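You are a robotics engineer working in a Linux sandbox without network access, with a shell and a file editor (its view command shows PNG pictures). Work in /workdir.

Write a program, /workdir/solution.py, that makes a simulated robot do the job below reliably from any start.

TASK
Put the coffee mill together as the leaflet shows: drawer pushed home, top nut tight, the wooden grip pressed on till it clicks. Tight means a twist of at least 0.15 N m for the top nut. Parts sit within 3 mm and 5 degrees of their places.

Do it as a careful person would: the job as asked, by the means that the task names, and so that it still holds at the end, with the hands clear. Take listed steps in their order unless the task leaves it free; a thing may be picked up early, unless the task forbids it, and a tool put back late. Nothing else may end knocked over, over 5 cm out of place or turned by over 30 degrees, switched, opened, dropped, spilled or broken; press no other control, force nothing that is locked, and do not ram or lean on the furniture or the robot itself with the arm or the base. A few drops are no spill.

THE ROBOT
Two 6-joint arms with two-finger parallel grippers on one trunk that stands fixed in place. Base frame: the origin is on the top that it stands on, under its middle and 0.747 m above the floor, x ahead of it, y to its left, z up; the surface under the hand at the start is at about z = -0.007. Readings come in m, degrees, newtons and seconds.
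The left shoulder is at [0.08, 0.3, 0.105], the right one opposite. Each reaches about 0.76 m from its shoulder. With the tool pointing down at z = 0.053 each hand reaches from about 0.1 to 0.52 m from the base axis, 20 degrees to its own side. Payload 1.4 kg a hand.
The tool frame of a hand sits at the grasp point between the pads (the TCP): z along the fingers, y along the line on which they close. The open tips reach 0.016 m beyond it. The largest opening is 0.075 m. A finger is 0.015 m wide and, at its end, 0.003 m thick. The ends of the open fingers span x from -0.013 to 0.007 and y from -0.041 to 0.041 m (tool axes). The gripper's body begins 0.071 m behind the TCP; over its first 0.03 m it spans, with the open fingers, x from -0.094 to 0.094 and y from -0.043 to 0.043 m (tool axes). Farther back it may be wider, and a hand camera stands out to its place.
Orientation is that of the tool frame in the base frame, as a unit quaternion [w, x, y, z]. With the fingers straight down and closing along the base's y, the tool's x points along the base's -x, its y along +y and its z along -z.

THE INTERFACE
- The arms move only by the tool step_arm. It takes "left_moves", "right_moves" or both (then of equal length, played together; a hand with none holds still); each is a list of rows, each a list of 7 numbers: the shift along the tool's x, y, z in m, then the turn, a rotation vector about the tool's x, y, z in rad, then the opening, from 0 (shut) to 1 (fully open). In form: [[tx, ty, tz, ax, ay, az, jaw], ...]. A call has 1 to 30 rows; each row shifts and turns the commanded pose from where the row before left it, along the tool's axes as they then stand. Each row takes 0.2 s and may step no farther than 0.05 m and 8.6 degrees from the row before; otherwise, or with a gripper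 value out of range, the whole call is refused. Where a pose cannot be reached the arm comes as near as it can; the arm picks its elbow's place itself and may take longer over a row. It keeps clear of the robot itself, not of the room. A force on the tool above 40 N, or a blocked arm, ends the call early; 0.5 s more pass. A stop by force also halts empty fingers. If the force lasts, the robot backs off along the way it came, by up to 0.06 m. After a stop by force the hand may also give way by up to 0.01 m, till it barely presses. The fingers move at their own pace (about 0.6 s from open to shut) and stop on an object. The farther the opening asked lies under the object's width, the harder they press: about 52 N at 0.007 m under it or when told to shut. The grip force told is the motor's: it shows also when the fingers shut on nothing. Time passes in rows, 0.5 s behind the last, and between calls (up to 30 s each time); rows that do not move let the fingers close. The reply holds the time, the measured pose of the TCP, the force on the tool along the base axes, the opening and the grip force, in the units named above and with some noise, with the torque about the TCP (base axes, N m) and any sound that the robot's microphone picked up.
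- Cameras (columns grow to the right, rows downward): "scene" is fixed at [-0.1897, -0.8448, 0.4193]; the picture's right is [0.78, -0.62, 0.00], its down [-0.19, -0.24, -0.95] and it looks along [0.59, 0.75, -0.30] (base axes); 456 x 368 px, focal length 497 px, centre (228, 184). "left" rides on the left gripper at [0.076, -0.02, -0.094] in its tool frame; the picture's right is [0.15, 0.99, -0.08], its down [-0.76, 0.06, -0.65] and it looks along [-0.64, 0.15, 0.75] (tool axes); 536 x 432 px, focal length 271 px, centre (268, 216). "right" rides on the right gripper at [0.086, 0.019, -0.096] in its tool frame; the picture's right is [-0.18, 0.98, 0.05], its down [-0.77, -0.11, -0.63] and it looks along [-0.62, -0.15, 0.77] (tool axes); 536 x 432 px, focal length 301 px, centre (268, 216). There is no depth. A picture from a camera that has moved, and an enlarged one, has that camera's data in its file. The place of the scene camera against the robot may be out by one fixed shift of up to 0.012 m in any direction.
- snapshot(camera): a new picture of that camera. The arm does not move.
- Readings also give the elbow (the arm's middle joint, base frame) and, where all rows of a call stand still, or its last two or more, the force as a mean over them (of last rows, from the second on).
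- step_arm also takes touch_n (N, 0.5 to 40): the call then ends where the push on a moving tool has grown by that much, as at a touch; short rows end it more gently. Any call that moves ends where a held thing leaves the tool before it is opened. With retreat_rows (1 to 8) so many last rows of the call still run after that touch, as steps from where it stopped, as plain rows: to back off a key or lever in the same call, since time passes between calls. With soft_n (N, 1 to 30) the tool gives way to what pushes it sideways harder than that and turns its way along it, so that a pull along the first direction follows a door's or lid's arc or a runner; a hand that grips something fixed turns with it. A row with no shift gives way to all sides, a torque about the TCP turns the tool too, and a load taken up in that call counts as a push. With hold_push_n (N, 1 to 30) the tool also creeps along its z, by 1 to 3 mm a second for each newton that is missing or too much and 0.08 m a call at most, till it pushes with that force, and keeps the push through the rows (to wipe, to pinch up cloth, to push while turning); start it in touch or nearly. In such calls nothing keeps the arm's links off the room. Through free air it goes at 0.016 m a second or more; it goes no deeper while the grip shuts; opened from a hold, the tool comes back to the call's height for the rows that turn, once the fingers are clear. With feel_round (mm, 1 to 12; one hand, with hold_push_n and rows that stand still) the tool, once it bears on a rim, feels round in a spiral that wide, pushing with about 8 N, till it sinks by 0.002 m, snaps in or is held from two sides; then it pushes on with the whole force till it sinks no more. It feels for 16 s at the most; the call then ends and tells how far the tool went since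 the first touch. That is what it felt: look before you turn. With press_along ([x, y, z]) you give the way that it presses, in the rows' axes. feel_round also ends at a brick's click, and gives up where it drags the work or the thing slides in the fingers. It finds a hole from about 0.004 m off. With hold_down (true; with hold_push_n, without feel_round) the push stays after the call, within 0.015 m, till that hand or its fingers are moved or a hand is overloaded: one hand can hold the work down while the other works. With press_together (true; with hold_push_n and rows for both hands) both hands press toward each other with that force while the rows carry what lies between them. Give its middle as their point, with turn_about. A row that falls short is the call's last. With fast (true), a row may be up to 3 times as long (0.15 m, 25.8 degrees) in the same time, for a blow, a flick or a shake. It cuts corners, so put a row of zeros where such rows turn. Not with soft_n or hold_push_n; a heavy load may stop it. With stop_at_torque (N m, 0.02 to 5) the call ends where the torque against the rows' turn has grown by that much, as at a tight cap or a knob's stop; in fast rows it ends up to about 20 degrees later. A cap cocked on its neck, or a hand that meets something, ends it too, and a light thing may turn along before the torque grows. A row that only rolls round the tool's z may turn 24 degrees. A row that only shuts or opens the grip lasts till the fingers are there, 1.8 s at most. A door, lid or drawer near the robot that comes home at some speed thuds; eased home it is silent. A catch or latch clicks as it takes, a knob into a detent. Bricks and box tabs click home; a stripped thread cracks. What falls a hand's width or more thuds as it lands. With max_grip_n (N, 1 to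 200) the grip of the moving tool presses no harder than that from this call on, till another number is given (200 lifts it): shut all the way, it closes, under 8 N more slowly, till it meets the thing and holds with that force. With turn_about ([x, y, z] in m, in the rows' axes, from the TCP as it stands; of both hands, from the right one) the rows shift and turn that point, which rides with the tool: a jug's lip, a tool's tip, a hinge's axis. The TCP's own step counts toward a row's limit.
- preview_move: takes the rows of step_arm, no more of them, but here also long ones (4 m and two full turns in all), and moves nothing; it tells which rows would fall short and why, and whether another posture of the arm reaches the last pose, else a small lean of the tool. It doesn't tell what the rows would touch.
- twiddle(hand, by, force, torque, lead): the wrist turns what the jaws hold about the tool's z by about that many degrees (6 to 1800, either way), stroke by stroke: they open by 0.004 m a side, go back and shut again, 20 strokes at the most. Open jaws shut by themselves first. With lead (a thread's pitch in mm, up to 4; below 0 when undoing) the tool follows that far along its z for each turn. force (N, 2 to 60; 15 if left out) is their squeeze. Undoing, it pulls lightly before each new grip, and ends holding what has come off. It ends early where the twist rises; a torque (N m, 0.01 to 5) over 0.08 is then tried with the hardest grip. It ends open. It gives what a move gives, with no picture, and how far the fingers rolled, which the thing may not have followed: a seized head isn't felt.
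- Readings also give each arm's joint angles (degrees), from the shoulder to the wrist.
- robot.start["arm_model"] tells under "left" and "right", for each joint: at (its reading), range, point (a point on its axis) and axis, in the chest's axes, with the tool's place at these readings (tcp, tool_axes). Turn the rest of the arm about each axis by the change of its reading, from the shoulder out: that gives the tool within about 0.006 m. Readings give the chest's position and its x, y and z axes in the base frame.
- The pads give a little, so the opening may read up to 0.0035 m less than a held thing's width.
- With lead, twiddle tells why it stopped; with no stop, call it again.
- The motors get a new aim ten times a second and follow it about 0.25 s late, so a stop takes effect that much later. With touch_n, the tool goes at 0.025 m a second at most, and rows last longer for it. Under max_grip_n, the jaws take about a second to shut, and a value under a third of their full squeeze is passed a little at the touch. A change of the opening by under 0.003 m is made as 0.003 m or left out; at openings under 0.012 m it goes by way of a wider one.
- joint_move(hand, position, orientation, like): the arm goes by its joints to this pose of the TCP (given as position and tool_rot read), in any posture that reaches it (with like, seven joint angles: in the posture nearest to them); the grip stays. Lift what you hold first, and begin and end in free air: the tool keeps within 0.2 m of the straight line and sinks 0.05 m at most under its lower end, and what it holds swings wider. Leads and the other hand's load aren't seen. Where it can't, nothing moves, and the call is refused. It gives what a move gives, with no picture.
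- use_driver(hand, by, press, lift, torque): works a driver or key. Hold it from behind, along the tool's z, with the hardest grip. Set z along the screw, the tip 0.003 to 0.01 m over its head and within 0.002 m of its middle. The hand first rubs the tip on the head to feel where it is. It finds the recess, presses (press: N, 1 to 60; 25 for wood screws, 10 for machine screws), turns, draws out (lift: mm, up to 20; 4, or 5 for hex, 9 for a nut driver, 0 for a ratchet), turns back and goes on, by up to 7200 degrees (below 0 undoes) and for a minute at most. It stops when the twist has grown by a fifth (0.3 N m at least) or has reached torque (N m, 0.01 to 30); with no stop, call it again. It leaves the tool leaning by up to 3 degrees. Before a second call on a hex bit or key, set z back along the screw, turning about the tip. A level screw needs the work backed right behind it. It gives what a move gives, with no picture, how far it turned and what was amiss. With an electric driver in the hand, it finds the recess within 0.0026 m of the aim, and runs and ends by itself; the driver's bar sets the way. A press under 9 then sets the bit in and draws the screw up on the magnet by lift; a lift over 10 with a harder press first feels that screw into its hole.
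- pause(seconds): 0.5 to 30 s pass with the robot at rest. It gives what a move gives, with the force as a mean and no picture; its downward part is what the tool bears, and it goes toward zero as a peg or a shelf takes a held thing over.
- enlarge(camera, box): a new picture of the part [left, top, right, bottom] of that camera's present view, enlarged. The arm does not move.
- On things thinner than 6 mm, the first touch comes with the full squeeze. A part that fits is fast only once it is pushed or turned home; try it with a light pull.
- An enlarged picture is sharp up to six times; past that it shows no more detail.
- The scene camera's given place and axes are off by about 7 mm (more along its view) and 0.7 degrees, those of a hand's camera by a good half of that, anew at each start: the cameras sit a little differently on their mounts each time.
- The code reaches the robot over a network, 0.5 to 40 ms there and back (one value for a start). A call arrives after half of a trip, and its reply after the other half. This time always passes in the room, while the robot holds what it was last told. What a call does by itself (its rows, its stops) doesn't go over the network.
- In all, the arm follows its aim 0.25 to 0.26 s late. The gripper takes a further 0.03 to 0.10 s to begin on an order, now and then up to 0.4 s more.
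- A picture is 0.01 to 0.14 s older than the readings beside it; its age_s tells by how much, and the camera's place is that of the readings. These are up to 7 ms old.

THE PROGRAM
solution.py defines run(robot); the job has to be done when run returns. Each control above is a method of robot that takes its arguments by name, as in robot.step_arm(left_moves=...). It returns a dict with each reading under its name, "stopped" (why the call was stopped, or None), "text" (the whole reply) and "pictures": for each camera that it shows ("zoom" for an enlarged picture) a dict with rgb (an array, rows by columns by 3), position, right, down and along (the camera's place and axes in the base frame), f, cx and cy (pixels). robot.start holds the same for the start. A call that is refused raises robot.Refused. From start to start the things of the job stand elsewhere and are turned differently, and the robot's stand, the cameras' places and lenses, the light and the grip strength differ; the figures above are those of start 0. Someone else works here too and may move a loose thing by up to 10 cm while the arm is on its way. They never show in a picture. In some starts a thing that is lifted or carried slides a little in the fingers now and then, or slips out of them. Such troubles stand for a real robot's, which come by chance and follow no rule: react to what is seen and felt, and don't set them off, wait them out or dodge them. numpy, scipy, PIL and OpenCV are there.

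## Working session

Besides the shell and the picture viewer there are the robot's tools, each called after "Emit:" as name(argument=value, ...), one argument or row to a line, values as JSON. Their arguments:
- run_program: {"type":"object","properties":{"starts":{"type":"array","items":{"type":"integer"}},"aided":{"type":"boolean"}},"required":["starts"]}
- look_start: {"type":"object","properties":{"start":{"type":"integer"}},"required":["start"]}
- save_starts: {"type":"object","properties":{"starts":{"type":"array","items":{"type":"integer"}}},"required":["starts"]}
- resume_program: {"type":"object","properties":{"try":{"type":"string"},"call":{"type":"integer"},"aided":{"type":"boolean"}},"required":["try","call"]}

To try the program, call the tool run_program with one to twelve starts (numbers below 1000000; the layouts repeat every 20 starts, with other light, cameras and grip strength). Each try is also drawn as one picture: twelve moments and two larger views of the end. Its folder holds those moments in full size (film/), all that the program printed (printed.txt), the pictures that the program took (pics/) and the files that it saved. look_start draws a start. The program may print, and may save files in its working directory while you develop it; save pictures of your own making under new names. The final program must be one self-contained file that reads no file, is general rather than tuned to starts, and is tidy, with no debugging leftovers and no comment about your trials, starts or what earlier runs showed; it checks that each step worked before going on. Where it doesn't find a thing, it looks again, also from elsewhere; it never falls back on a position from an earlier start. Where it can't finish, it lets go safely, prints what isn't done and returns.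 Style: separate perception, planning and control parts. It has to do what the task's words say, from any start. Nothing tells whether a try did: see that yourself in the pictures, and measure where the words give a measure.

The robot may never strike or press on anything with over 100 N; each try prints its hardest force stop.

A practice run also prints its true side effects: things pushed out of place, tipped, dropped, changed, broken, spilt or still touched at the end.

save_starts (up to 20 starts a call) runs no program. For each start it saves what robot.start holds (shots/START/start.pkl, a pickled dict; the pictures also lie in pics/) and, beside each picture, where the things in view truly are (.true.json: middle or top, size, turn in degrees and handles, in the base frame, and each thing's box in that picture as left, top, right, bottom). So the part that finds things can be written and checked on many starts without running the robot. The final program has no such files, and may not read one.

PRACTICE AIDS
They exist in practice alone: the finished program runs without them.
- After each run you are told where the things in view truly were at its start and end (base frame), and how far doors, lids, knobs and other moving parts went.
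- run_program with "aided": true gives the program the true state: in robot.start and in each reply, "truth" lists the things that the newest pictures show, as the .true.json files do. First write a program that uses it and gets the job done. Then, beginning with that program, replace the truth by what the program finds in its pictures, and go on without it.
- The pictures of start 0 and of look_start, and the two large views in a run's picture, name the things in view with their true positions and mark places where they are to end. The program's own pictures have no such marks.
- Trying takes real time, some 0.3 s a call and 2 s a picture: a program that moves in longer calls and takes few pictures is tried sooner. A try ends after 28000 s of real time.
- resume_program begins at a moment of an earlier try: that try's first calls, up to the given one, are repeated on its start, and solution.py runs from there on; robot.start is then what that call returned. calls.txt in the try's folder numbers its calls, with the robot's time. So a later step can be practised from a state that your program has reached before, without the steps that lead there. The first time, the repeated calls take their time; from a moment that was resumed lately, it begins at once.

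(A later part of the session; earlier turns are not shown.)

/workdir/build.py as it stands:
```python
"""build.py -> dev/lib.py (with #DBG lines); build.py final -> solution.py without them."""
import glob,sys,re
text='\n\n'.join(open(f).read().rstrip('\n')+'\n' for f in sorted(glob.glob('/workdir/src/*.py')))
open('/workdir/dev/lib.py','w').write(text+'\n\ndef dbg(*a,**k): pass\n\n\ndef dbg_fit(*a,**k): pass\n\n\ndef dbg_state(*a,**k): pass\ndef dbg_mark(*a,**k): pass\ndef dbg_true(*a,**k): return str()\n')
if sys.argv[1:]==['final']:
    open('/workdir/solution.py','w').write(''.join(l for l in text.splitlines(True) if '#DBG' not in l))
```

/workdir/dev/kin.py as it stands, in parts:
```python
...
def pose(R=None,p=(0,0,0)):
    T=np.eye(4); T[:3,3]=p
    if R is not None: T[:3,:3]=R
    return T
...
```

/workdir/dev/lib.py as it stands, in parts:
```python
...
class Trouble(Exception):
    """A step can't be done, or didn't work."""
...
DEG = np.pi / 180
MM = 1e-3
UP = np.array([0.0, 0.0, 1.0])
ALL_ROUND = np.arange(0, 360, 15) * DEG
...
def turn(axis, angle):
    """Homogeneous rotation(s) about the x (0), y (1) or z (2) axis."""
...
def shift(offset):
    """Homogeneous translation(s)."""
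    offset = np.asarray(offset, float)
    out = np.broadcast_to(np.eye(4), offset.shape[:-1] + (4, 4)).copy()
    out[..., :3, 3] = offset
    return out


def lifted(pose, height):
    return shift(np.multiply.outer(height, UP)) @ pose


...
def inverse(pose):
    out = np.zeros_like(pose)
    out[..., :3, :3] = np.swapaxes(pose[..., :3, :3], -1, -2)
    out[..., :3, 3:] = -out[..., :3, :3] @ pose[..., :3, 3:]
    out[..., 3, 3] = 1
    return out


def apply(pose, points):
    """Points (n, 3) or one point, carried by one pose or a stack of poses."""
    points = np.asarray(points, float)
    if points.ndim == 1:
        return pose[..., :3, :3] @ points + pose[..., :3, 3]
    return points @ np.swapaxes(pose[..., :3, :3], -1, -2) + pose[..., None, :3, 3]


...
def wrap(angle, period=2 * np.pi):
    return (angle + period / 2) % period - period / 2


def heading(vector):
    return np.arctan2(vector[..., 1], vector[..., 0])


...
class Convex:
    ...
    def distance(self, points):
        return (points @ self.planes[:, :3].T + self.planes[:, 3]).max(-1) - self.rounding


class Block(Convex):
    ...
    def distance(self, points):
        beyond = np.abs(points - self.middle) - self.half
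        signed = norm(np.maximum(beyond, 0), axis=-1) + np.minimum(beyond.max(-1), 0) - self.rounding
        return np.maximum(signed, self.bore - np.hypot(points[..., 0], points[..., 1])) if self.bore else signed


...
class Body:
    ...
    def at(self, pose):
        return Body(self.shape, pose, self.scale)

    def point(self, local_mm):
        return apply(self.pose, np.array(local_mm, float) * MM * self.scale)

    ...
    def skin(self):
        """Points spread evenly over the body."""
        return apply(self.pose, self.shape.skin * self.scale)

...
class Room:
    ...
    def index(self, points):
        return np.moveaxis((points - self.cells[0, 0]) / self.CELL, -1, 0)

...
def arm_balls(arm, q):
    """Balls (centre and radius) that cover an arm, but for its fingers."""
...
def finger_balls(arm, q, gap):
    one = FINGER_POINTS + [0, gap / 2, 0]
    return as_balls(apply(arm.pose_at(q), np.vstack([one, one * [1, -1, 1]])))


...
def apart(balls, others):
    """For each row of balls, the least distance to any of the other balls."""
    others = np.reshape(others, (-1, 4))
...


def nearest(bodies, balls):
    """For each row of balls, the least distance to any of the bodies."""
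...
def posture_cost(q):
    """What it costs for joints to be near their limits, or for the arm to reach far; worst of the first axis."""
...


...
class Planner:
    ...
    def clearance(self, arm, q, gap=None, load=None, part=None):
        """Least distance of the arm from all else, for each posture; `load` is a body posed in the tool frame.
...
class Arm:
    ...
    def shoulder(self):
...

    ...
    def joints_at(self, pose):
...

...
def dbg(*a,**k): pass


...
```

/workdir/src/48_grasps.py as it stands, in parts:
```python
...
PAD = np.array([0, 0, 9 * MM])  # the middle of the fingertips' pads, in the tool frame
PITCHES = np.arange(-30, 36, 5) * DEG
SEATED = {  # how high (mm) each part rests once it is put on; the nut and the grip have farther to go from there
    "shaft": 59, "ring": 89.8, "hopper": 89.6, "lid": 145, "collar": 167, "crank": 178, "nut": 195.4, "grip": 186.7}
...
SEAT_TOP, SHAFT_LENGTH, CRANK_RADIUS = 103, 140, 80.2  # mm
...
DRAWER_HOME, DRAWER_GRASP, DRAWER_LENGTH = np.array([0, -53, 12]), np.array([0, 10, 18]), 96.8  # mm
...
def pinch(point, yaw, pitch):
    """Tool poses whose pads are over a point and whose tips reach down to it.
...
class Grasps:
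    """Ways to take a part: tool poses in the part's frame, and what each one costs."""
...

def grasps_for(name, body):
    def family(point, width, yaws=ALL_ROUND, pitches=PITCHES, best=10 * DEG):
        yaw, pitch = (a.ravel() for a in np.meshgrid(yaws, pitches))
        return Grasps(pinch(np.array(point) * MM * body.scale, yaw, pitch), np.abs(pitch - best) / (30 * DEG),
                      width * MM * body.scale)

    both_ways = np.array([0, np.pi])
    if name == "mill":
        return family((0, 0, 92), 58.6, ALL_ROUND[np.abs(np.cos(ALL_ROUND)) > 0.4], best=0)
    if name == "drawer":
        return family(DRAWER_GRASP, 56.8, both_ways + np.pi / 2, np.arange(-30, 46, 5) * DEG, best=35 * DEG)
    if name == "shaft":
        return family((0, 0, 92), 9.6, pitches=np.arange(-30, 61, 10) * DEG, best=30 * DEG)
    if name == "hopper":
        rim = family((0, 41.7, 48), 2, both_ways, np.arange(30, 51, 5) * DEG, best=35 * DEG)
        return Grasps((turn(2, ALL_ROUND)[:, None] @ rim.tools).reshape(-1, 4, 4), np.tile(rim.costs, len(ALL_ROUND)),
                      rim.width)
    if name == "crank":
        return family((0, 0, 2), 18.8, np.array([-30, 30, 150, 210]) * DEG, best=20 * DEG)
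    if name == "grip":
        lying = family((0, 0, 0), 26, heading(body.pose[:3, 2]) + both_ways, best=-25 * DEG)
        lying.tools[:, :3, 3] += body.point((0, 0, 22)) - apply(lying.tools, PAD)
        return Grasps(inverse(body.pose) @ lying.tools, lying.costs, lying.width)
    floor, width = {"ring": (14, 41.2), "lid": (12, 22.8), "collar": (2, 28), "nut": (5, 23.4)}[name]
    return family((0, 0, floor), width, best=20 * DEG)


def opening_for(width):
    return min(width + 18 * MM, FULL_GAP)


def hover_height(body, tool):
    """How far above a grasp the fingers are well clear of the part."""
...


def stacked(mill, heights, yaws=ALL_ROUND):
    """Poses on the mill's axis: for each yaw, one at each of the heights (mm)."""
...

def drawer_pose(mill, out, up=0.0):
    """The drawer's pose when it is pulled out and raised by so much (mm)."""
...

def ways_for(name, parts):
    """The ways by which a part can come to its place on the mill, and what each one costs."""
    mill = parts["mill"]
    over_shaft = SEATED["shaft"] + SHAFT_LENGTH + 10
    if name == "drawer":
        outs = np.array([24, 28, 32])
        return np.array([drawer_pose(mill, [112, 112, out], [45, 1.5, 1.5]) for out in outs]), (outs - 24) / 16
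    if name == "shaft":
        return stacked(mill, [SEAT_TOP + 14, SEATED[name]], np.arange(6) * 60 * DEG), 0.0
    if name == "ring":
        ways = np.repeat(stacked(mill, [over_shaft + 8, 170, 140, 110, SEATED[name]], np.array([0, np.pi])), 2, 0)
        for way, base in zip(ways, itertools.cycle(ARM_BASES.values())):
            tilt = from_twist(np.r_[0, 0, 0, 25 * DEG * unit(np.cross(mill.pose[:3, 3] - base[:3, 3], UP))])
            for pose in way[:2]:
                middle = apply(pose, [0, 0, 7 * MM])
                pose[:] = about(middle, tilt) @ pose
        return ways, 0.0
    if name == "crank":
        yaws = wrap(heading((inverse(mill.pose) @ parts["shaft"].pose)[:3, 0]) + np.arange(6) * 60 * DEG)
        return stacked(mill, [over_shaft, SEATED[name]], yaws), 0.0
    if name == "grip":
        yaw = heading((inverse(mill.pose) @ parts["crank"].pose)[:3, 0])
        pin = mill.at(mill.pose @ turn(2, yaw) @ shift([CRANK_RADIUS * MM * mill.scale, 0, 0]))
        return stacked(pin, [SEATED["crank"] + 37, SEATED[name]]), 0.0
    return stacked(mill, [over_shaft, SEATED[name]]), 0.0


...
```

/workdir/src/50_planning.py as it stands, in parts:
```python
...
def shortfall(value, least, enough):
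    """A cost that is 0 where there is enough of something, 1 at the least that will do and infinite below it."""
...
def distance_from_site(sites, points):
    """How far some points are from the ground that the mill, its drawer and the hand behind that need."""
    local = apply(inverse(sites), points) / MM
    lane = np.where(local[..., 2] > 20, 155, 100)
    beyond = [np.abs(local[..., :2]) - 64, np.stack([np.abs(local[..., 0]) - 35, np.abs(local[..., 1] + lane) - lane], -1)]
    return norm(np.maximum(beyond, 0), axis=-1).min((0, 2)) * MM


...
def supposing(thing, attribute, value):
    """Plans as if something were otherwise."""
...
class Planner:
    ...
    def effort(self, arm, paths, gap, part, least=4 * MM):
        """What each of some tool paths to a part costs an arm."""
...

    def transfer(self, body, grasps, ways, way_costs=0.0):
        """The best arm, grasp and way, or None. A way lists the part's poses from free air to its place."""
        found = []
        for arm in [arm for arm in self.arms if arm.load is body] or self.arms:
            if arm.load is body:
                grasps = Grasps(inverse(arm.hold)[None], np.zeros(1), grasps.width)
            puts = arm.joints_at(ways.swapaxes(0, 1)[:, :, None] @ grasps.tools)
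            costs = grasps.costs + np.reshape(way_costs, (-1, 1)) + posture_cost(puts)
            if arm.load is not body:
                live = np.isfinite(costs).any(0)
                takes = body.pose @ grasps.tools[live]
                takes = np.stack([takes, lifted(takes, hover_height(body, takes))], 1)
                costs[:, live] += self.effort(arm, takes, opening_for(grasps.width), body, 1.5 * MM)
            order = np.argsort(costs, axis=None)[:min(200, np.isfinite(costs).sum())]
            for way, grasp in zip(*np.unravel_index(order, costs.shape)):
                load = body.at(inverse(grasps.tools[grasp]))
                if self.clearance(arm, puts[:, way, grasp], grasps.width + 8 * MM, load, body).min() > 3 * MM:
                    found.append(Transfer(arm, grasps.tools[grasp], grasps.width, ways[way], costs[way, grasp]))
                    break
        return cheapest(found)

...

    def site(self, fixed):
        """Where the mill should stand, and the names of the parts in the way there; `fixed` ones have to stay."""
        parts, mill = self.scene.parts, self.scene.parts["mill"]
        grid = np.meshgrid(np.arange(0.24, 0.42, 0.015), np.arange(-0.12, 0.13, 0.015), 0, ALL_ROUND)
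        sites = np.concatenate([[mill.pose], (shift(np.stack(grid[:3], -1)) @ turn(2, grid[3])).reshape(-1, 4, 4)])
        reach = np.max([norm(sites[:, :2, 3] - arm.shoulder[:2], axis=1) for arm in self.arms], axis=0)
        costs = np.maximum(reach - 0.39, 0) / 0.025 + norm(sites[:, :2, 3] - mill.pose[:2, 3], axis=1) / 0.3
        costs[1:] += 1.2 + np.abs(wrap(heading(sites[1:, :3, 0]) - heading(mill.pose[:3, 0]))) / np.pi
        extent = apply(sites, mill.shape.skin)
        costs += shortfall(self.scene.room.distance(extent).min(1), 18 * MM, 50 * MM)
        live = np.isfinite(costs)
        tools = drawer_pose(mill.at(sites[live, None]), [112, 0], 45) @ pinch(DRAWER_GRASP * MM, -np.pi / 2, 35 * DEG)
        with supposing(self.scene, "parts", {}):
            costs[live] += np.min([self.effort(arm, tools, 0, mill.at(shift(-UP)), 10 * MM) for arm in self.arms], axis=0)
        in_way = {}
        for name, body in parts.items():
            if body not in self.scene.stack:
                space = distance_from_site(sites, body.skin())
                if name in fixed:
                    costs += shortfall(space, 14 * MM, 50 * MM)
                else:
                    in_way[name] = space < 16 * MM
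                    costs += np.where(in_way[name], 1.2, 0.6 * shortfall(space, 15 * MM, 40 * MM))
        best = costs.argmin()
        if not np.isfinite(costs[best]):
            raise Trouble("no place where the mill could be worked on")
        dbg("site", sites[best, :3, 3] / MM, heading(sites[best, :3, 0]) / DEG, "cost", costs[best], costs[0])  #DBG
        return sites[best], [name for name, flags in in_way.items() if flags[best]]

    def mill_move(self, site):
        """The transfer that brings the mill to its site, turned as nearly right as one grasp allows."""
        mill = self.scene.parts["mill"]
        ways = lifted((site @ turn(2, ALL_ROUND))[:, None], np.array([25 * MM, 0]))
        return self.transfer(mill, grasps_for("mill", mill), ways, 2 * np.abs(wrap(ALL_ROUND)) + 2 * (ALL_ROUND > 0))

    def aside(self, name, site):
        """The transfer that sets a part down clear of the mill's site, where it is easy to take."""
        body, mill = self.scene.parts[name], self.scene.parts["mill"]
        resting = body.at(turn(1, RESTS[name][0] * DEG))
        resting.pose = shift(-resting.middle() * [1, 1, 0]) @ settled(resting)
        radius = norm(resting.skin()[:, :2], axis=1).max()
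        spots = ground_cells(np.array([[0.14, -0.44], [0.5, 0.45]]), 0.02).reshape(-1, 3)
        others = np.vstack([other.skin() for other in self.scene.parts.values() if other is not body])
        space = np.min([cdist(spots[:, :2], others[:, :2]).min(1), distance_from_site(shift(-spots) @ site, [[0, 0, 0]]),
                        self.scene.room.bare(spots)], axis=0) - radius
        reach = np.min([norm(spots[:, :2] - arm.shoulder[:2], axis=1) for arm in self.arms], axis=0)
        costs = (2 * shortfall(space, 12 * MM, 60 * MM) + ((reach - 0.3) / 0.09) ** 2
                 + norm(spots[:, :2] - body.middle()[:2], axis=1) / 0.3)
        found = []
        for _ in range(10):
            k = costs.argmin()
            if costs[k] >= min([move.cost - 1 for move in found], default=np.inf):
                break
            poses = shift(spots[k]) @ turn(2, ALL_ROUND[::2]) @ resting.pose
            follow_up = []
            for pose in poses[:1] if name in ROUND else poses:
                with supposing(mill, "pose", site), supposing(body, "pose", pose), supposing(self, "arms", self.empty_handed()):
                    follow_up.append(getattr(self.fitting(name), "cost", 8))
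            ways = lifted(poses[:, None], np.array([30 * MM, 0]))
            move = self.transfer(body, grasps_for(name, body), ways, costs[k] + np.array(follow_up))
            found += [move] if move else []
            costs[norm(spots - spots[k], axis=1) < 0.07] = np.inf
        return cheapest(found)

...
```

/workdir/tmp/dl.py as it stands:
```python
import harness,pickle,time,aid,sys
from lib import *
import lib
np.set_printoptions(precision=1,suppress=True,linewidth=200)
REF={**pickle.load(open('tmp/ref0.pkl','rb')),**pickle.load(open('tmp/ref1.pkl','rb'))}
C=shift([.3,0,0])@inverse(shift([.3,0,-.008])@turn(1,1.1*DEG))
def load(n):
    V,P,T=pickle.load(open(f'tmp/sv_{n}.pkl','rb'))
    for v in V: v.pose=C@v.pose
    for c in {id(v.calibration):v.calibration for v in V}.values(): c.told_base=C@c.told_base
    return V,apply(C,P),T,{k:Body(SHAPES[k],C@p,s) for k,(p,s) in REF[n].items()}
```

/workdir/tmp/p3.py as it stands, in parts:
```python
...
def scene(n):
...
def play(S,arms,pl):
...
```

```bash
cd /workdir && python3 - <<'EOF'
p='src/50_planning.py'; s=open(p).read()
old=s[s.index("    def site(self, fixed)"):s.index("    def mill_move(self")]
new='''    def site(self, fixed):
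        """Where the mill should stand, and the names of the parts in the way there; `fixed` ones have to stay."""
        mill = self.scene.parts["mill"]
        grid = np.meshgrid(np.arange(0.255, 0.42, 0.015), np.arange(-0.12, 0.13, 0.015), 0, ALL_ROUND)
        sites = np.concatenate([[mill.pose], (shift(np.stack(grid[:3], -1)) @ turn(2, grid[3])).reshape(-1, 4, 4)])
        reach = np.max([norm(sites[:, :2, 3] - arm.shoulder[:2], axis=1) for arm in self.arms], axis=0)
        costs = np.maximum(reach - 0.39, 0) / 0.025 + norm(sites[:, :2, 3] - mill.pose[:2, 3], axis=1) / 0.3
        costs[1:] += 1.6 + np.abs(wrap(heading(sites[1:, :3, 0]) - heading(mill.pose[:3, 0]))) / np.pi
        costs += shortfall(self.scene.room.distance(apply(sites, mill.shape.skin)).min(1), 18 * MM, 50 * MM)
        live = np.isfinite(costs)
        with supposing(self.scene, "parts", {}):
            costs[live] += np.min([self.effort(arm, lane_tools(mill.at(sites[live, None]), 45), 0, mill.at(shift(-UP)), 14 * MM)
                                   for arm in self.arms], axis=0)
        crowding = {name: 1.2 * np.minimum(shortfall(distance_from_site(sites, body.skin()), 16 * MM, 45 * MM), 1)
                    for name, body in self.scene.parts.items() if body not in self.scene.stack}
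        costs += sum(some * (1 + 9 * (name in fixed) * some ** 4) for name, some in crowding.items())
        best = np.inf, None, []
        for k in np.argsort(costs)[:40]:
            if costs[k] < best[0] - 0.3:
                names = [name for name in crowding if self.hinders(name, mill.at(sites[k]))]
                total = costs[k] + sum(20 if name in fixed else 1.2 - crowding[name][k] for name in names)
                best = min(best, (total, sites[k], names), key=lambda option: option[0])
        if best[1] is None:
            raise Trouble("no place where the mill could be worked on")
        dbg("site", best[1][:3, 3] / MM, heading(best[1][:3, 0]) / DEG, "cost", best[0], costs[0], best[2])  #DBG
        return best[1:]

    def hinders(self, name, mill):
        """Whether a part would be in the way of a mill and its drawer, or too near it to be taken."""
        body, hopper = self.scene.parts[name], self.scene.parts["hopper"]
        space = distance_from_site(mill.pose[None], body.skin())[0]
        if space < 16 * MM or space > 0.1 or name == "holder":
            return space < 16 * MM
        tower = {"mill": mill}
        if name not in ("drawer", "shaft", "ring", "hopper"):
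            tower["hopper"] = hopper.at(stacked(mill, [SEATED["hopper"] + 10])[0, 0])
        with supposing(self.scene, "parts", tower):
            return min(self.taking(arm, body, grasps_for(name, body), 5 * MM).min() for arm in self.arms) > 2.2

'''
s=s.replace(old,new)
s=s.replace('''    def transfer(self, body''','''    def taking(self, arm, body, grasps, least=1.5 * MM):
        tools = body.pose @ grasps.tools
        paths = np.stack([lifted(tools, hover_height(body, tools)), tools], 1)
        return self.effort(arm, paths, opening_for(grasps.width), body, least)

    def transfer(self, body''')
old=s[s.index("                live = np.isfinite(costs).any(0)\n"):s.index("            order = np.argsort(costs, axis=None)")]
s=s.replace(old,'''                live = np.isfinite(costs).any(0)
                costs[:, live] += self.taking(arm, body, replace(grasps, tools=grasps.tools[live]))
''')
s=s.replace('''            move = self.transfer(body, grasps_for(name, body), ways, costs[k] + np.array(follow_up))
''','''            moves = (self.transfer(body, grasps, ways, costs[k] + np.array(follow_up))
                     for grasps in (grasps_for(name, body), *spare_grasps(name, body)))
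            move = next(filter(None, moves), None)
''')
open(p,'w').write(s)

p='src/48_grasps.py'; s=open(p).read()
old=s[s.index("def grasps_for("):s.index("def opening_for")]
new='''def pinches(body, point, width, yaws=ALL_ROUND, pitches=PITCHES, best=10 * DEG):
    yaw, pitch = (a.ravel() for a in np.meshgrid(yaws, pitches))
    return Grasps(pinch(np.array(point) * MM * body.scale, yaw, pitch), np.abs(pitch - best) / (30 * DEG),
                  width * MM * body.scale)


def pinches_from_above(body, point, width, yaws, best):
    """Grasps with the pads on a point of a body, whichever way up it lies; the yaws are those against the table."""
    level = pinches(body, (0, 0, 0), width, yaws, best=best)
    level.tools[:, :3, 3] += body.point(point) - apply(level.tools, PAD)
    return replace(level, tools=inverse(body.pose) @ level.tools)


def grasps_for(name, body):
    if name == "mill":
        return pinches(body, (0, 0, 92), 58.6, ALL_ROUND[np.abs(np.cos(ALL_ROUND)) > 0.4], best=0)
    if name == "drawer":
        return pinches(body, DRAWER_GRASP, 56.8, BOTH_WAYS + np.pi / 2, np.arange(-30, 46, 5) * DEG, best=35 * DEG)
    if name == "shaft":
        return pinches(body, (0, 0, 92), 9.6, pitches=np.arange(-30, 61, 10) * DEG, best=30 * DEG)
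    if name == "hopper":
        rim = pinches(body, (0, 41.7, 48), 2, BOTH_WAYS, np.arange(30, 51, 5) * DEG, best=35 * DEG)
        return Grasps((turn(2, ALL_ROUND)[:, None] @ rim.tools).reshape(-1, 4, 4), np.tile(rim.costs, len(ALL_ROUND)),
                      rim.width)
    if name == "crank":
        return pinches(body, (0, 0, 2), 18.8, np.array([-30, 30, 150, 210]) * DEG, best=20 * DEG)
    if name == "grip":
        return pinches_from_above(body, (0, 0, 22), 26, heading(body.pose[:3, 2]) + BOTH_WAYS, -25 * DEG)
    floor, width = {"ring": (14, 41.2), "lid": (12, 22.8), "collar": (2, 28), "nut": (5, 23.4)}[name]
    return pinches(body, (0, 0, floor), width, best=20 * DEG)


def spare_grasps(name, body):
    """More ways to take a part, which will do for moving it on the table."""
    if name == "drawer":
        return [pinches(body, (0, y, 14), 56.8, BOTH_WAYS + np.pi / 2) for y in (45, 80)] + [
            pinches(body, (0, 94.4, 14), 4.7, BOTH_WAYS)]
    if name == "crank":
        return [pinches(body, (x, 0, 1.5), 11, BOTH_WAYS) for x in (35, 60)]
    if name == "grip":
        yaws = heading(body.pose[:3, 2]) + np.array([-25, 25, 155, 205]) * DEG
        return [pinches_from_above(body, (0, 0, 22), 26, yaws, 0)]
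    return []


'''
s=s.replace(old,new).replace("PITCHES = np.arange(-30, 36, 5) * DEG\n","PITCHES, BOTH_WAYS = np.arange(-30, 36, 5) * DEG, np.array([0, np.pi])\n")
s=s.replace('''def ways_for(''','''def lane_tools(mill, up):
    """The hand behind the drawer, when that is right out and when it is home."""
    return drawer_pose(mill, [112, 0], up) @ pinch(DRAWER_GRASP * MM, -np.pi / 2, 35 * DEG)


def ways_for(''')
open(p,'w').write(s)
EOF
python3 build.py && time ./par tmp/p3.py
```

```text
0 >rin:R1.2 >mil:R0.5 @26,-2,-135 >dra:L2.4 dra:L0.2 (l1.4) sha:R0.0 rin:R2.3 hop:L0.0 lid:L0.3 col:R0.3 cra:R0.8 nut:R0.3 (l0.9)-89 gri:R0.0 (r0.9) 5s
1 >dra:L10.7 >gri:R2.1 >mil:R0.5 @29,-2,-120 dra:L0.0 (l1.6) sha:R0.0 rin:R2.0 hop:L0.0 lid:L0.4 col:R1.9 cra:R0.3 nut:R0.3 (r0.9)91 gri:R0.0 (r0.2) 10s
2 >mil:R0.5 @27,-3,-60 >dra:L3.1 dra:R1.9 (r1.7) sha:R0.0 rin:R2.6 hop:L0.0 lid:L0.3 col:L0.3 cra:R0.3 nut:R0.2 (r0.7)88 gri:R2.1 (r0.9) 6s
3 >col:L1.5 >mil:L0.8 @26,3,-45 >dra:L2.7 dra:L1.3 (r1.4) sha:R0.0 rin:R1.7 hop:L0.0 lid:R0.3 col:L0.3 cra:R0.3 nut:R0.3 (l0.9)-86 gri:R0.4 (r0.3) 5s
4 >rin:R0.4 @23,-10,3 dra:R0.9 (r2.0) sha:R0.0 rin:R2.0 hop:L0.2 lid:R1.0 col:R0.3 cra:R0.3 nut:R0.3 (r1.3)78 >gri:R1.6 gri:L0.5 (l0.0) 6s
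5 >mil:R0.8 @30,0,-120 >dra:L3.5 dra:L1.1 (l1.6) sha:R0.3 rin:R1.9 hop:L0.0 lid:L0.3 col:R0.3 cra:R0.3 nut:R0.3 (r0.9)94 gri:L2.7 (r0.1) 4s
6 >dra:R5.1 >mil:R0.7 @26,3,180 dra:L1.5 (l1.5) sha:R0.0 rin:R2.1 hop:L0.0 lid:L0.3 col:R0.3 cra:R0.3 nut:R0.3 (l0.8)-86 gri:R1.0 (r0.3) 4s
7 >mil:L2.7 @27,2,-45 >dra:L3.3 dra:R1.2 (r1.6) sha:R0.4 rin:L3.1 hop:L0.0 lid:L0.6 col:R1.8 cra:R0.5 nut:L0.4 (r0.8)101 >gri:R1.0 gri:R0.1 (l2.7) 6s
8 >lid:R1.7 >drawer:NONE!! >hop:R1.4 >mil:R2.8 @36,0,165 >dra:R9.4 drawer:NONE!! (NONE!!) sha:R0.1 rin:R2.4 hop:R0.2 lid:R0.4 col:R0.4 cra:R0.6 nut:R0.4 (r1.9)90 gri:R1.6 (l0.0) 9s
9 >cra:R2.4 >mil:L0.5 @32,0,-60 dra:L2.8 (r1.6) sha:R0.0 rin:R2.6 hop:L0.2 lid:L0.3 col:R0.3 cra:R0.3 nut:R0.3 (l1.4)-86 gri:R1.9 (r0.1) 4s
10 >mil:L0.5 @26,3,-45 dra:L2.6 (r1.5) sha:R0.0 rin:R1.7 hop:L0.0 lid:R0.5 col:R0.3 cra:R0.3 nut:R0.3 (r1.0)100 gri:R3.7 (r1.6) 4s
11 >mil:R2.8 @29,0,-60 dra:L3.0 (r1.6) sha:R0.2 rin:R2.0 hop:L0.0 lid:L0.3 col:R0.3 cra:R1.8 nut:R0.3 (r1.0)92 gri:R3.6 (r0.3) 3s
12 >lid:L2.3 >col:R2.3 >mil:R0.7 @30,-2,-165 >dra:L2.7 dra:L0.2 (l1.5) sha:R0.0 rin:R2.1 hop:L0.2 lid:L0.3 col:L0.3 cra:R0.3 nut:R0.3 (r1.3)103 gri:R2.1 (r0.0) 6s
13 >dra:L2.1 >mil:R0.9 @30,0,-60 dra:R0.5 (r1.5) sha:R0.0 rin:R2.4 hop:L0.0 lid:L0.3 col:R0.3 cra:R0.4 nut:R0.3 (r1.1)94 gri:R1.7 (r0.1) 5s
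14 >nut:L1.5 >mil:L0.5 @27,-2,-135 dra:L0.2 (l1.6) sha:R0.0 rin:R4.1 hop:L1.5 lid:L0.3 col:R0.3 cra:R0.3 nut:L0.3 (l0.9)-92 gri:R0.2 (r0.8) 4s
15 >lid:L2.0 >mil:R0.5 @33,0,-165 >dra:R4.3 dra:L0.7 (l1.4) sha:R0.0 rin:R1.7 hop:L0.2 lid:L0.3 col:L0.3 >crank:NONE!! crank:NONE!! nut:R0.3 (r1.4)97 >gri:R1.0 gri:R0.3 (l0.1) 8s
16 >gri:R2.1 >rin:R1.6 >mil:L0.8 @26,-4,165 >dra:L4.1 dra:L0.7 (l1.4) sha:L0.2 rin:L4.4 hop:L0.1 lid:L0.3 col:R0.3 cra:R0.3 nut:L0.3 (r0.9)95 gri:R0.0 (r0.7) 8s
17 >dra:R10.9 >rin:R2.0 >mil:L0.5 @26,3,-45 >dra:R2.5 dra:R0.4 (r1.4) sha:R0.0 rin:R1.7 hop:L0.0 lid:L0.3 col:R0.3 cra:R0.9 nut:R0.3 (l1.0)-87 gri:R0.5 (r0.1) 13s
18 >gri:R2.8 >mil:L0.7 @30,0,-60 dra:R0.4 (r1.6) sha:R0.0 >rin:R2.4 rin:R1.9 hop:L0.4 lid:L0.3 col:R0.8 cra:R0.3 nut:R0.3 (r1.0)93 gri:R0.2 (r0.2) 19s
19 >dra:R4.0 >cra:L3.0 >mil:L0.8 @30,0,-120 dra:R1.4 (l1.4) sha:R0.0 rin:R2.0 hop:L0.0 lid:L0.3 col:R3.0 cra:L0.3 nut:R0.4 (l1.3)-84 gri:R0.3 (r0.4) 7s
real	1m16.331s
user	2m7.297s
sys	0m1.542s
```

```bash
cd /workdir && cat > tmp/p5.py <<'EOF'
from p3 import *
lib.dbg=lambda *a,**k: print('   dbg',*a)
S,arms,pl=scene(15); b=S.parts['crank']; arm=arms[1]
for g in spare_grasps('crank',b):
    T=b.pose@g.tools; q=arm.joints_at(np.stack([T,lifted(T,hover_height(b,T))])); c=posture_cost(q); ks=np.flatnonzero(np.isfinite(c))
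    for k in ks:
        B=arm_balls(arm,q[:,k]); F=finger_balls(arm,q[:,k],.029)
        print('pitch %.0f'%(np.arcsin(-T[k][2,0])/DEG),c[k].round(1),pl.clearance(arm,q[:,k],.029,part=b)/MM,{m:round(min(nearest([o],B).min(),nearest([o],F).min())/MM) for m,o in S.parts.items() if m in('grip','holder')},apart(B[:,3:],np.array([(*arm.shoulder[:2],z,.065) for z in(.03,.11)]))/MM)
print(play(*scene(8)))
EOF
V=1 ./py tmp/p5.py | cut -c1-200 | head -60
```

```text
pitch -30 0.7 [-26.3 -16.5] {'holder': -12, 'grip': 15} [11.6 35.9]
pitch -25 0.3 [-18.8 -16. ] {'holder': -6, 'grip': 19} [-0.6 25.3]
pitch -20 0.0 [-16.4 -16.6] {'holder': 4, 'grip': 23} [-13.   14.5]
pitch -15 0.0 [-25.6 -16.3] {'holder': 13, 'grip': 28} [-25.6   3.5]
pitch -10 0.0 [-38.3 -15.2] {'holder': 22, 'grip': 32} [-38.3  -7.5]
pitch -5 0.0 [-51.  -18.7] {'holder': 36, 'grip': 37} [-51.  -18.7]
pitch -0 0.0 [-63.6 -29.8] {'holder': 42, 'grip': 40} [-63.6 -29.8]
pitch 5 0.0 [-75.1 -40.8] {'holder': 60, 'grip': 44} [-75.1 -40.8]
pitch 10 0.0 [-80.5 -51.5] {'holder': 60, 'grip': 47} [-80.5 -51.5]
pitch 15 0.0 [-71.7 -61.4] {'holder': 60, 'grip': 50} [-71.7 -61.4]
pitch 20 0.0 [-59.8 -68.9] {'holder': 60, 'grip': 54} [-59.8 -68.9]
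pitch 25 0.2 [-50.2 -70.6] {'holder': 60, 'grip': 60} [-50.2 -70.6]
pitch 30 0.5 [-51.3 -65.1] {'holder': 60, 'grip': 60} [-51.3 -65.1]
pitch 35 0.8 [-55.6 -56. ] {'holder': 60, 'grip': 60} [-55.6 -56. ]
pitch -30 0.8 [-26.6 -26.2] {'holder': -12, 'grip': 26} [35.  55.4]
pitch -25 0.4 [-27.4 -21. ] {'holder': -6, 'grip': 29} [22.5 44. ]
pitch -20 0.0 [-24.4 -24.4] {'holder': 4, 'grip': 31} [ 9.9 32.3]
pitch -15 0.0 [-24.4 -24.4] {'holder': 11, 'grip': 34} [-2.7 20.4]
pitch -10 0.0 [-19.5 -19.5] {'holder': 16, 'grip': 35} [-15.3   8.4]
pitch -5 0.0 [-27.7 -13.6] {'holder': 22, 'grip': 36} [-27.7  -3.9]
pitch -0 0.0 [-39.5 -16.3] {'holder': 27, 'grip': 37} [-39.5 -16.3]
pitch 5 0.0 [-50.  -28.8] {'holder': 31, 'grip': 39} [-50.  -28.8]
pitch 10 0.0 [-58.1 -41.4] {'holder': 36, 'grip': 40} [-58.1 -41.4]
pitch 15 0.0 [-61.4 -54.1] {'holder': 41, 'grip': 42} [-61.4 -54.1]
pitch 20 0.0 [-58.2 -66.6] {'holder': 52, 'grip': 42} [-58.2 -66.6]
pitch 25 0.0 [-50.1 -78.2] {'holder': 60, 'grip': 43} [-50.1 -78.2]
pitch 30 0.4 [-56.2 -80. ] {'holder': 60, 'grip': 43} [-56.2 -80. ]
pitch 35 0.8 [-68.3 -68.9] {'holder': 60, 'grip': 44} [-68.3 -68.9]
   dbg site [255. -30.   0.] 0.0 cost 6.271847960303072 inf ['lid', 'drawer']
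   lid right cost 1.7 [ 380. -160.    0.] yaw -30 pitch 20 [ 30.  13. 114.  54. -20. -90.] [ 20.  19. 106.  49. -19. -68.]
   dbg site [255. -30.   0.] 0.0 cost 5.071847960303071 inf ['drawer']
WHY drawer [200.4  10.9  17.3] yaw 127.68380636189036
  left 30 reachable; best room 26.203033858167142
    pitch 15 c 0.0 [24.8 43.9] {} [-59.  14. 110.  59. -14. -97.]
    pitch 20 c 0.0 [24.7 44.1] {} [ -62.   15.  109.   61.  -18. -100.]
    pitch 25 c 0.3 [24.6 44.3] {} [ -65.   16.  108.   63.  -23. -104.]
    pitch 30 c 0.8 [24.6 43.8] {} [ -68.   18.  106.   65.  -27. -107.]
  right 12 reachable; best room 55.754662200657
    pitch 15 c 0.0 [24.8 43.9] {} [ 63.  21. 102.  44.   6.  24.]
    pitch 20 c 0.0 [24.7 44.1] {} [ 64.  17. 108.  38.   8.  25.]
    pitch 25 c 0.0 [24.6 41.8] {} [ 65.  13. 113.  31.  10.  25.]
    pitch 35 c 0.0 [24.5 35.7] {} [ 67.   7. 124.  18.  16.  25.]
   dbg site [360.   0.   0.] 165.0 cost 6.926823064871097 inf ['hopper']
   hopper right cost 1.4 [ 240. -140.    0.] yaw -30 pitch 35 [ 42.  15. 107.  31.  22.  36.] [ 54. -17. 135.  58.  34.  83.]
   dbg site [360.   0.   0.] 165.0 cost 5.7268230648710965 inf []
   mill right cost 2.8 [360.   0.   0.] yaw 165 pitch -20 [-32. -12. 127.  72. -18.  70.] [ 58.  33.  74.  73.  19. -92.]
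   dbg site [360.   0.   0.] 165.0 cost 2.4365312042574203 2.4365312042574203 []
   drawer right cost 9.4 [199.8  14.2   0. ] yaw 150 pitch 35 [ 67.   7. 124.  18.  16.  25.] [ 66.  -2. 134.  14.   3.   5.]
WHY drawer [180.  -20.   17.3] yaw 150.0
  left 19 reachable; best room 47.95274857601954
    pitch 5 c 0.0 [26.8 53.5] {} [-69.  17. 106.  54.   5.  50.]
    pitch 10 c 0.0 [26.7 51.9] {} [-67.  14. 109.  51.   9.  52.]
    pitch 15 c 0.0 [26.6 47.6] {} [-65.  12. 112.  48.  14.  54.]
    pitch 20 c 0.0 [26.5 45.7] {} [-63.  10. 115.  45.  18.  55.]
  right 12 reachable; best room 51.85741524195023
    pitch 10 c 0.0 [26.7 46.1] {} [ 65.  18. 106.  47.   0.   5.]
    pitch 15 c 0.0 [26.6 49.4] {} [ 65.  13. 112.  41.   1.   5.]
    pitch 20 c 0.0 [26.5 52.6] {} [ 65.   9. 117.  34.   1.   5.]
    pitch 25 c 0.0 [26.4 55.7] {} [ 65.   5. 123.  27.   2.   5.]
   shaft right cost 0.1 [360.    0.   58.7] yaw 105 pitch 30 [-13.   1. 109.  46. -19. -36.] [44. 17. 80. 54. -1. -1.]
```

```bash
cd /workdir && ls shots/15/pics shots/8/pics; SC=1.5 python3 tmp/mont.py tmp/m.png 2 shots/15/pics/000_scene.png shots/15/pics/000_right.png shots/8/pics/000_scene.png shots/8/pics/000_left.png
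```

```text
shots/15/pics:
000_left.json
000_left.png
000_left.true.json
000_right.json
000_right.png
000_right.true.json
000_scene.json
000_scene.png
000_scene.true.json

shots/8/pics:
000_left.json
000_left.png
000_left.true.json
000_right.json
000_right.png
000_right.true.json
000_scene.json
000_scene.png
000_scene.true.json
```

View /workdir/tmp/m.png

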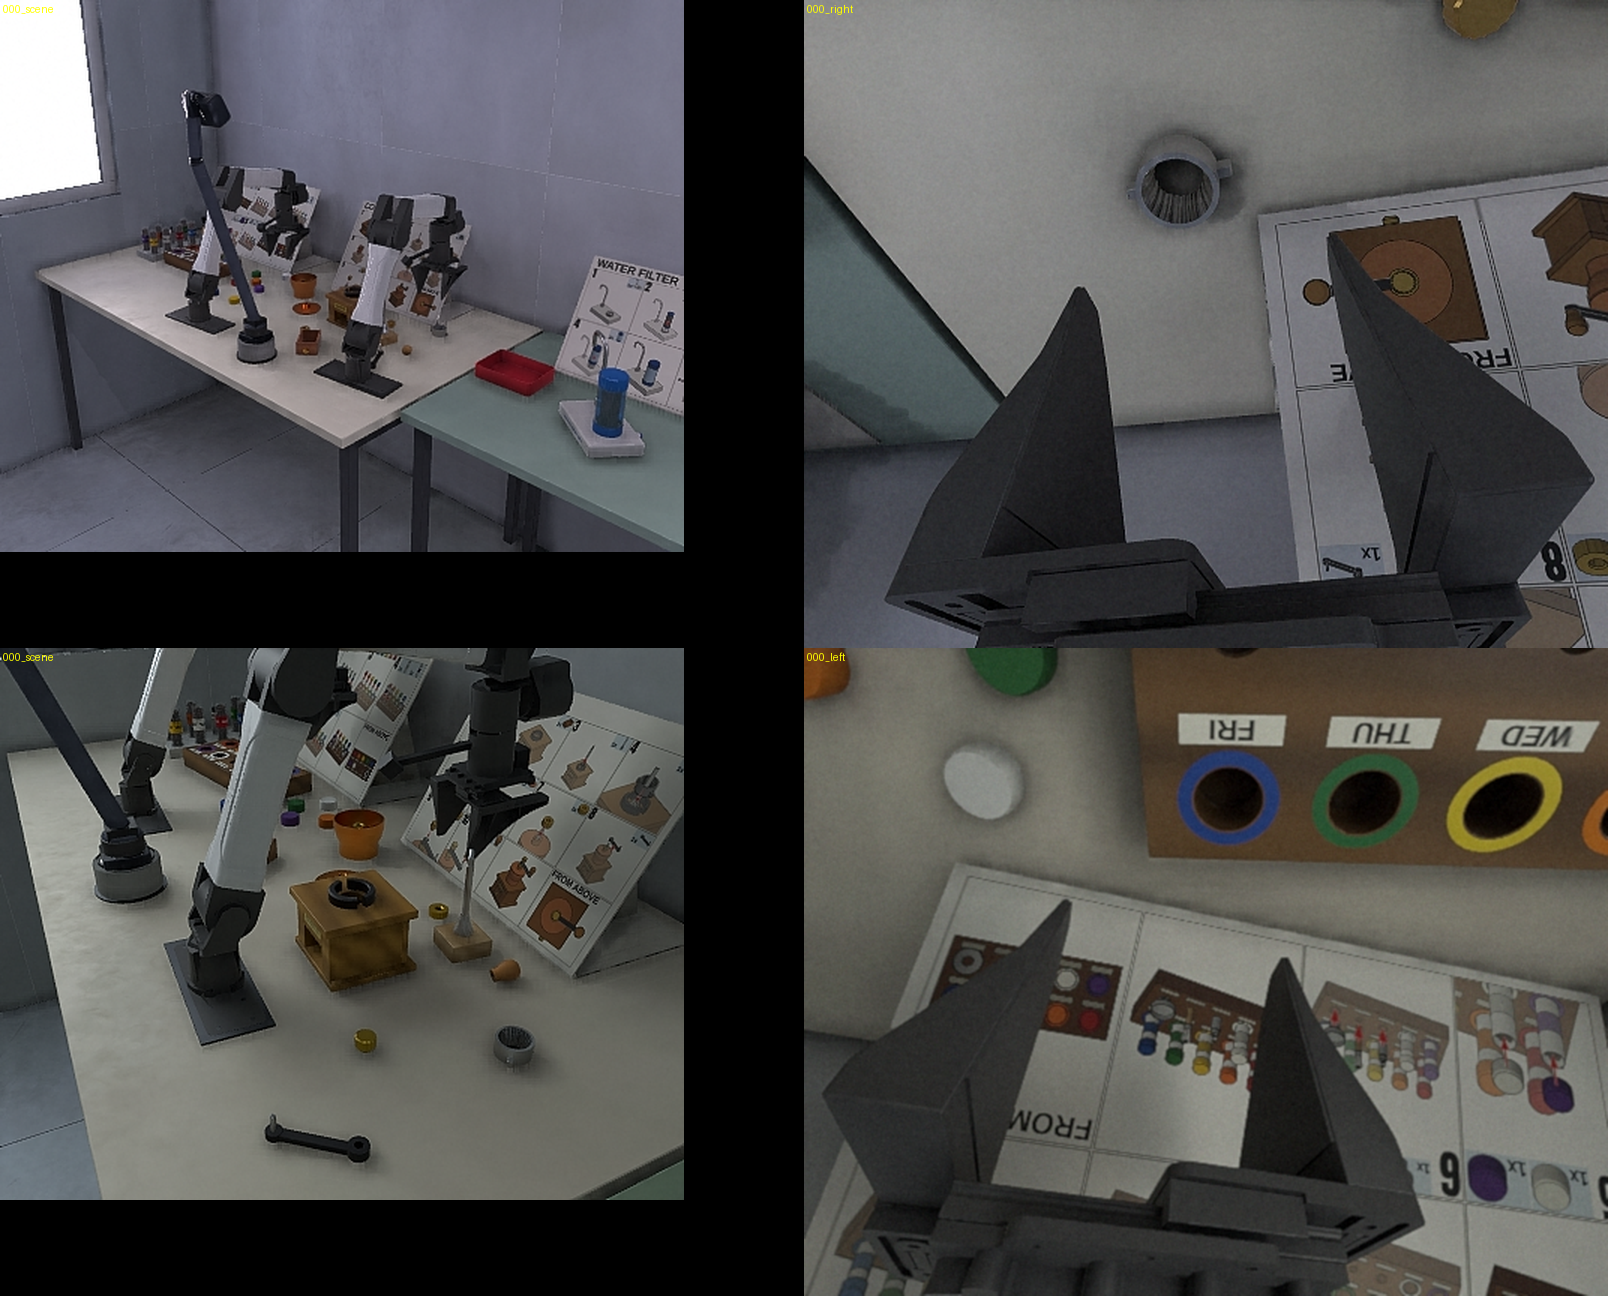

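```bash
cd /workdir && python3 - <<'EOF'
p='src/50_planning.py'; s=open(p).read()
s=s.replace('''            costs[live] += np.min([self.effort(arm, lane_tools(mill.at(sites[live, None]), 45), 0, mill.at(shift(-UP)), 14 * MM)
                                   for arm in self.arms], axis=0)
''','''            costs[live] += np.min([sum(self.effort(arm, lane_tools(mill.at(sites[live, None]), up), 0, mill.at(shift(-UP)), least)
                                       for up, least in ((0, 5 * MM), (45, 14 * MM))) for arm in self.arms], axis=0)
''')
s=s.replace("lane = np.where(local[..., 2] > 20, 155, 100)","lane = np.where(local[..., 2] > 14, 155, 100)")
s=s.replace("np.array([[0.14, -0.44], [0.5, 0.45]])","np.array([[0.1, -0.6], [0.5, 0.61]])")
s=s.replace("names = [name for name in crowding if self.hinders(name, mill.at(sites[k]))]","names = sorted((name for name in crowding if self.hinders(name, mill.at(sites[k]))), key=\"drawer\".__eq__)")
open(p,'w').write(s)
p='src/48_grasps.py'; s=open(p).read()
s=s.replace('''        return [pinches(body, (x, 0, 1.5), 11, BOTH_WAYS) for x in (35, 60)]
''','''        return [pinches(body, (45, 0, 1.5), 11, BOTH_WAYS),
                pinches(body, (CRANK_RADIUS, 0, 11), 5.8, ALL_ROUND[np.abs(np.sin(ALL_ROUND)) > 0.6])]
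''')
open(p,'w').write(s)
EOF
python3 build.py && time ./par tmp/p3.py
```

```text
0 >rin:R1.2 >mil:R0.5 @26,-2,-135 >dra:L2.4 dra:L0.2 (l1.4) sha:R0.0 rin:R2.3 hop:L0.0 lid:L0.3 col:R0.3 cra:R0.8 nut:R0.3 (l0.9)-89 gri:R0.0 (r0.9) 6s
1 >gri:R2.1 >dra:L2.7 >mil:R0.5 @29,-2,-120 dra:L0.0 (l1.6) sha:R0.0 rin:R2.0 hop:L0.0 lid:L0.4 col:R1.9 cra:R0.3 nut:R0.3 (r0.9)91 gri:R0.0 (r0.2) 7s
2 >mil:R0.5 @27,-3,-60 >dra:L3.1 dra:R1.9 (r1.7) sha:R0.0 rin:R2.6 hop:L0.0 lid:L0.3 col:L0.3 cra:R0.3 nut:R0.2 (r0.7)88 gri:R2.1 (r0.9) 7s
3 >col:L1.5 >mil:L0.8 @26,3,-45 >dra:L2.7 dra:L1.3 (r1.4) sha:R0.0 rin:R1.7 hop:L0.0 lid:R0.3 col:L0.3 cra:R0.3 nut:R0.3 (l0.9)-86 gri:R0.4 (r0.3) 7s
4 >rin:R0.4 @23,-10,3 dra:R0.9 (r2.0) sha:R0.0 rin:R2.0 hop:L0.2 lid:R1.0 col:R0.3 cra:R0.3 nut:R0.3 (r1.3)78 >gri:R1.6 gri:L0.5 (l0.0) 7s
5 >mil:R0.8 @30,0,-120 >dra:L3.5 dra:L1.1 (l1.6) sha:R0.3 rin:R1.9 hop:L0.0 lid:L0.3 col:R0.3 cra:R0.3 nut:R0.3 (r0.9)94 gri:L2.7 (r0.1) 5s
6 >dra:R5.1 >mil:R0.7 @26,3,180 dra:L1.5 (l1.5) sha:R0.0 rin:R2.1 hop:L0.0 lid:L0.3 col:R0.3 cra:R0.3 nut:R0.3 (l0.8)-86 gri:R1.0 (r0.3) 6s
7 >mil:L2.7 @27,2,-45 >dra:L3.3 dra:R1.2 (r1.6) sha:R0.4 rin:L3.1 hop:L0.0 lid:L0.6 col:R1.8 cra:R0.5 nut:L0.4 (r0.8)101 >gri:R1.0 gri:R0.1 (l2.7) 7s
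8 >lid:R1.7 >dra:R4.1 >mil:R0.3 @26,-3,0 dra:R0.2 (r1.5) sha:R0.0 rin:R2.0 hop:L0.0 lid:R0.3 col:R0.2 cra:R0.3 nut:R0.3 (r0.6)95 gri:R1.0 (l0.7) 6s
9 >cra:R2.4 >mil:L0.5 @32,0,-60 dra:L2.8 (r1.6) sha:R0.0 rin:R2.6 hop:L0.2 lid:L0.3 col:R0.3 cra:R0.3 nut:R0.3 (l1.4)-86 gri:R1.9 (r0.1) 5s
10 >mil:L0.5 @26,3,-45 dra:L2.6 (r1.5) sha:R0.0 rin:R1.7 hop:L0.0 lid:R0.5 col:R0.3 cra:R0.3 nut:R0.3 (r1.0)100 gri:R3.7 (r1.6) 4s
11 >mil:R2.8 @29,0,-60 dra:L3.0 (r1.6) sha:R0.2 rin:R2.0 hop:L0.0 lid:L0.3 col:R0.3 cra:R1.8 nut:R0.3 (r1.0)92 gri:R3.6 (r0.3) 4s
12 >lid:L2.3 >col:R2.3 >mil:R0.7 @30,-2,-165 >dra:L2.7 dra:L0.2 (l1.5) sha:R0.0 rin:R2.1 hop:L0.2 lid:L0.3 col:L0.3 cra:R0.3 nut:R0.3 (r1.3)103 gri:R2.1 (r0.0) 9s
13 >dra:L2.1 >mil:R0.9 @30,0,-60 dra:R0.5 (r1.5) sha:R0.0 rin:R2.4 hop:L0.0 lid:L0.3 col:R0.3 cra:R0.4 nut:R0.3 (r1.1)94 gri:R1.7 (r0.1) 7s
14 >nut:L1.3 >mil:L0.5 @27,-2,-135 dra:L0.2 (l1.6) sha:R0.0 rin:R4.1 hop:L1.5 lid:L0.3 col:R0.3 cra:R0.3 nut:L0.3 (l0.9)-92 gri:R0.2 (r0.8) 6s
15 >lid:L2.0 >mil:R0.5 @33,0,-165 >dra:R4.3 dra:L0.7 (l1.4) sha:R0.0 rin:R1.7 hop:L0.2 lid:L0.3 col:L0.3 >cra:R1.4 cra:R0.3 nut:R0.3 (r1.4)97 >gri:R1.0 gri:R0.3 (l0.1) 9s
16 >gri:R2.1 >rin:R1.6 >mil:L0.8 @26,-4,165 >dra:L4.1 dra:L0.7 (l1.4) sha:L0.2 rin:L4.4 hop:L0.1 lid:L0.3 col:R0.3 cra:R0.3 nut:L0.3 (r0.9)95 gri:R0.0 (r0.7) 10s
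17 >rin:R1.4 >dra:L5.6 >mil:L0.5 @27,3,-45 dra:L2.1 (r1.4) sha:R0.0 rin:R2.6 hop:L0.0 lid:L0.3 col:R0.3 cra:R0.9 nut:R0.3 (l0.9)-89 gri:R0.5 (r0.0) 9s
18 >gri:R1.8 >mil:L0.7 @30,0,-60 dra:R0.4 (r1.6) sha:R0.0 >rin:R3.6 rin:L2.0 hop:L0.4 lid:L0.3 col:R0.8 cra:R0.3 nut:R0.3 (r1.0)93 gri:R0.2 (r0.2) 53s
19 >cra:L2.1 >dra:R5.6 >mil:L0.8 @29,2,-120 dra:R1.5 (l1.4) sha:R0.0 rin:R2.1 hop:L0.0 lid:L0.3 col:R4.1 cra:R0.3 nut:R0.4 (l1.1)-91 gri:R0.3 (r0.0) 9s
real	1m59.993s
user	2m52.996s
sys	0m1.531s
```

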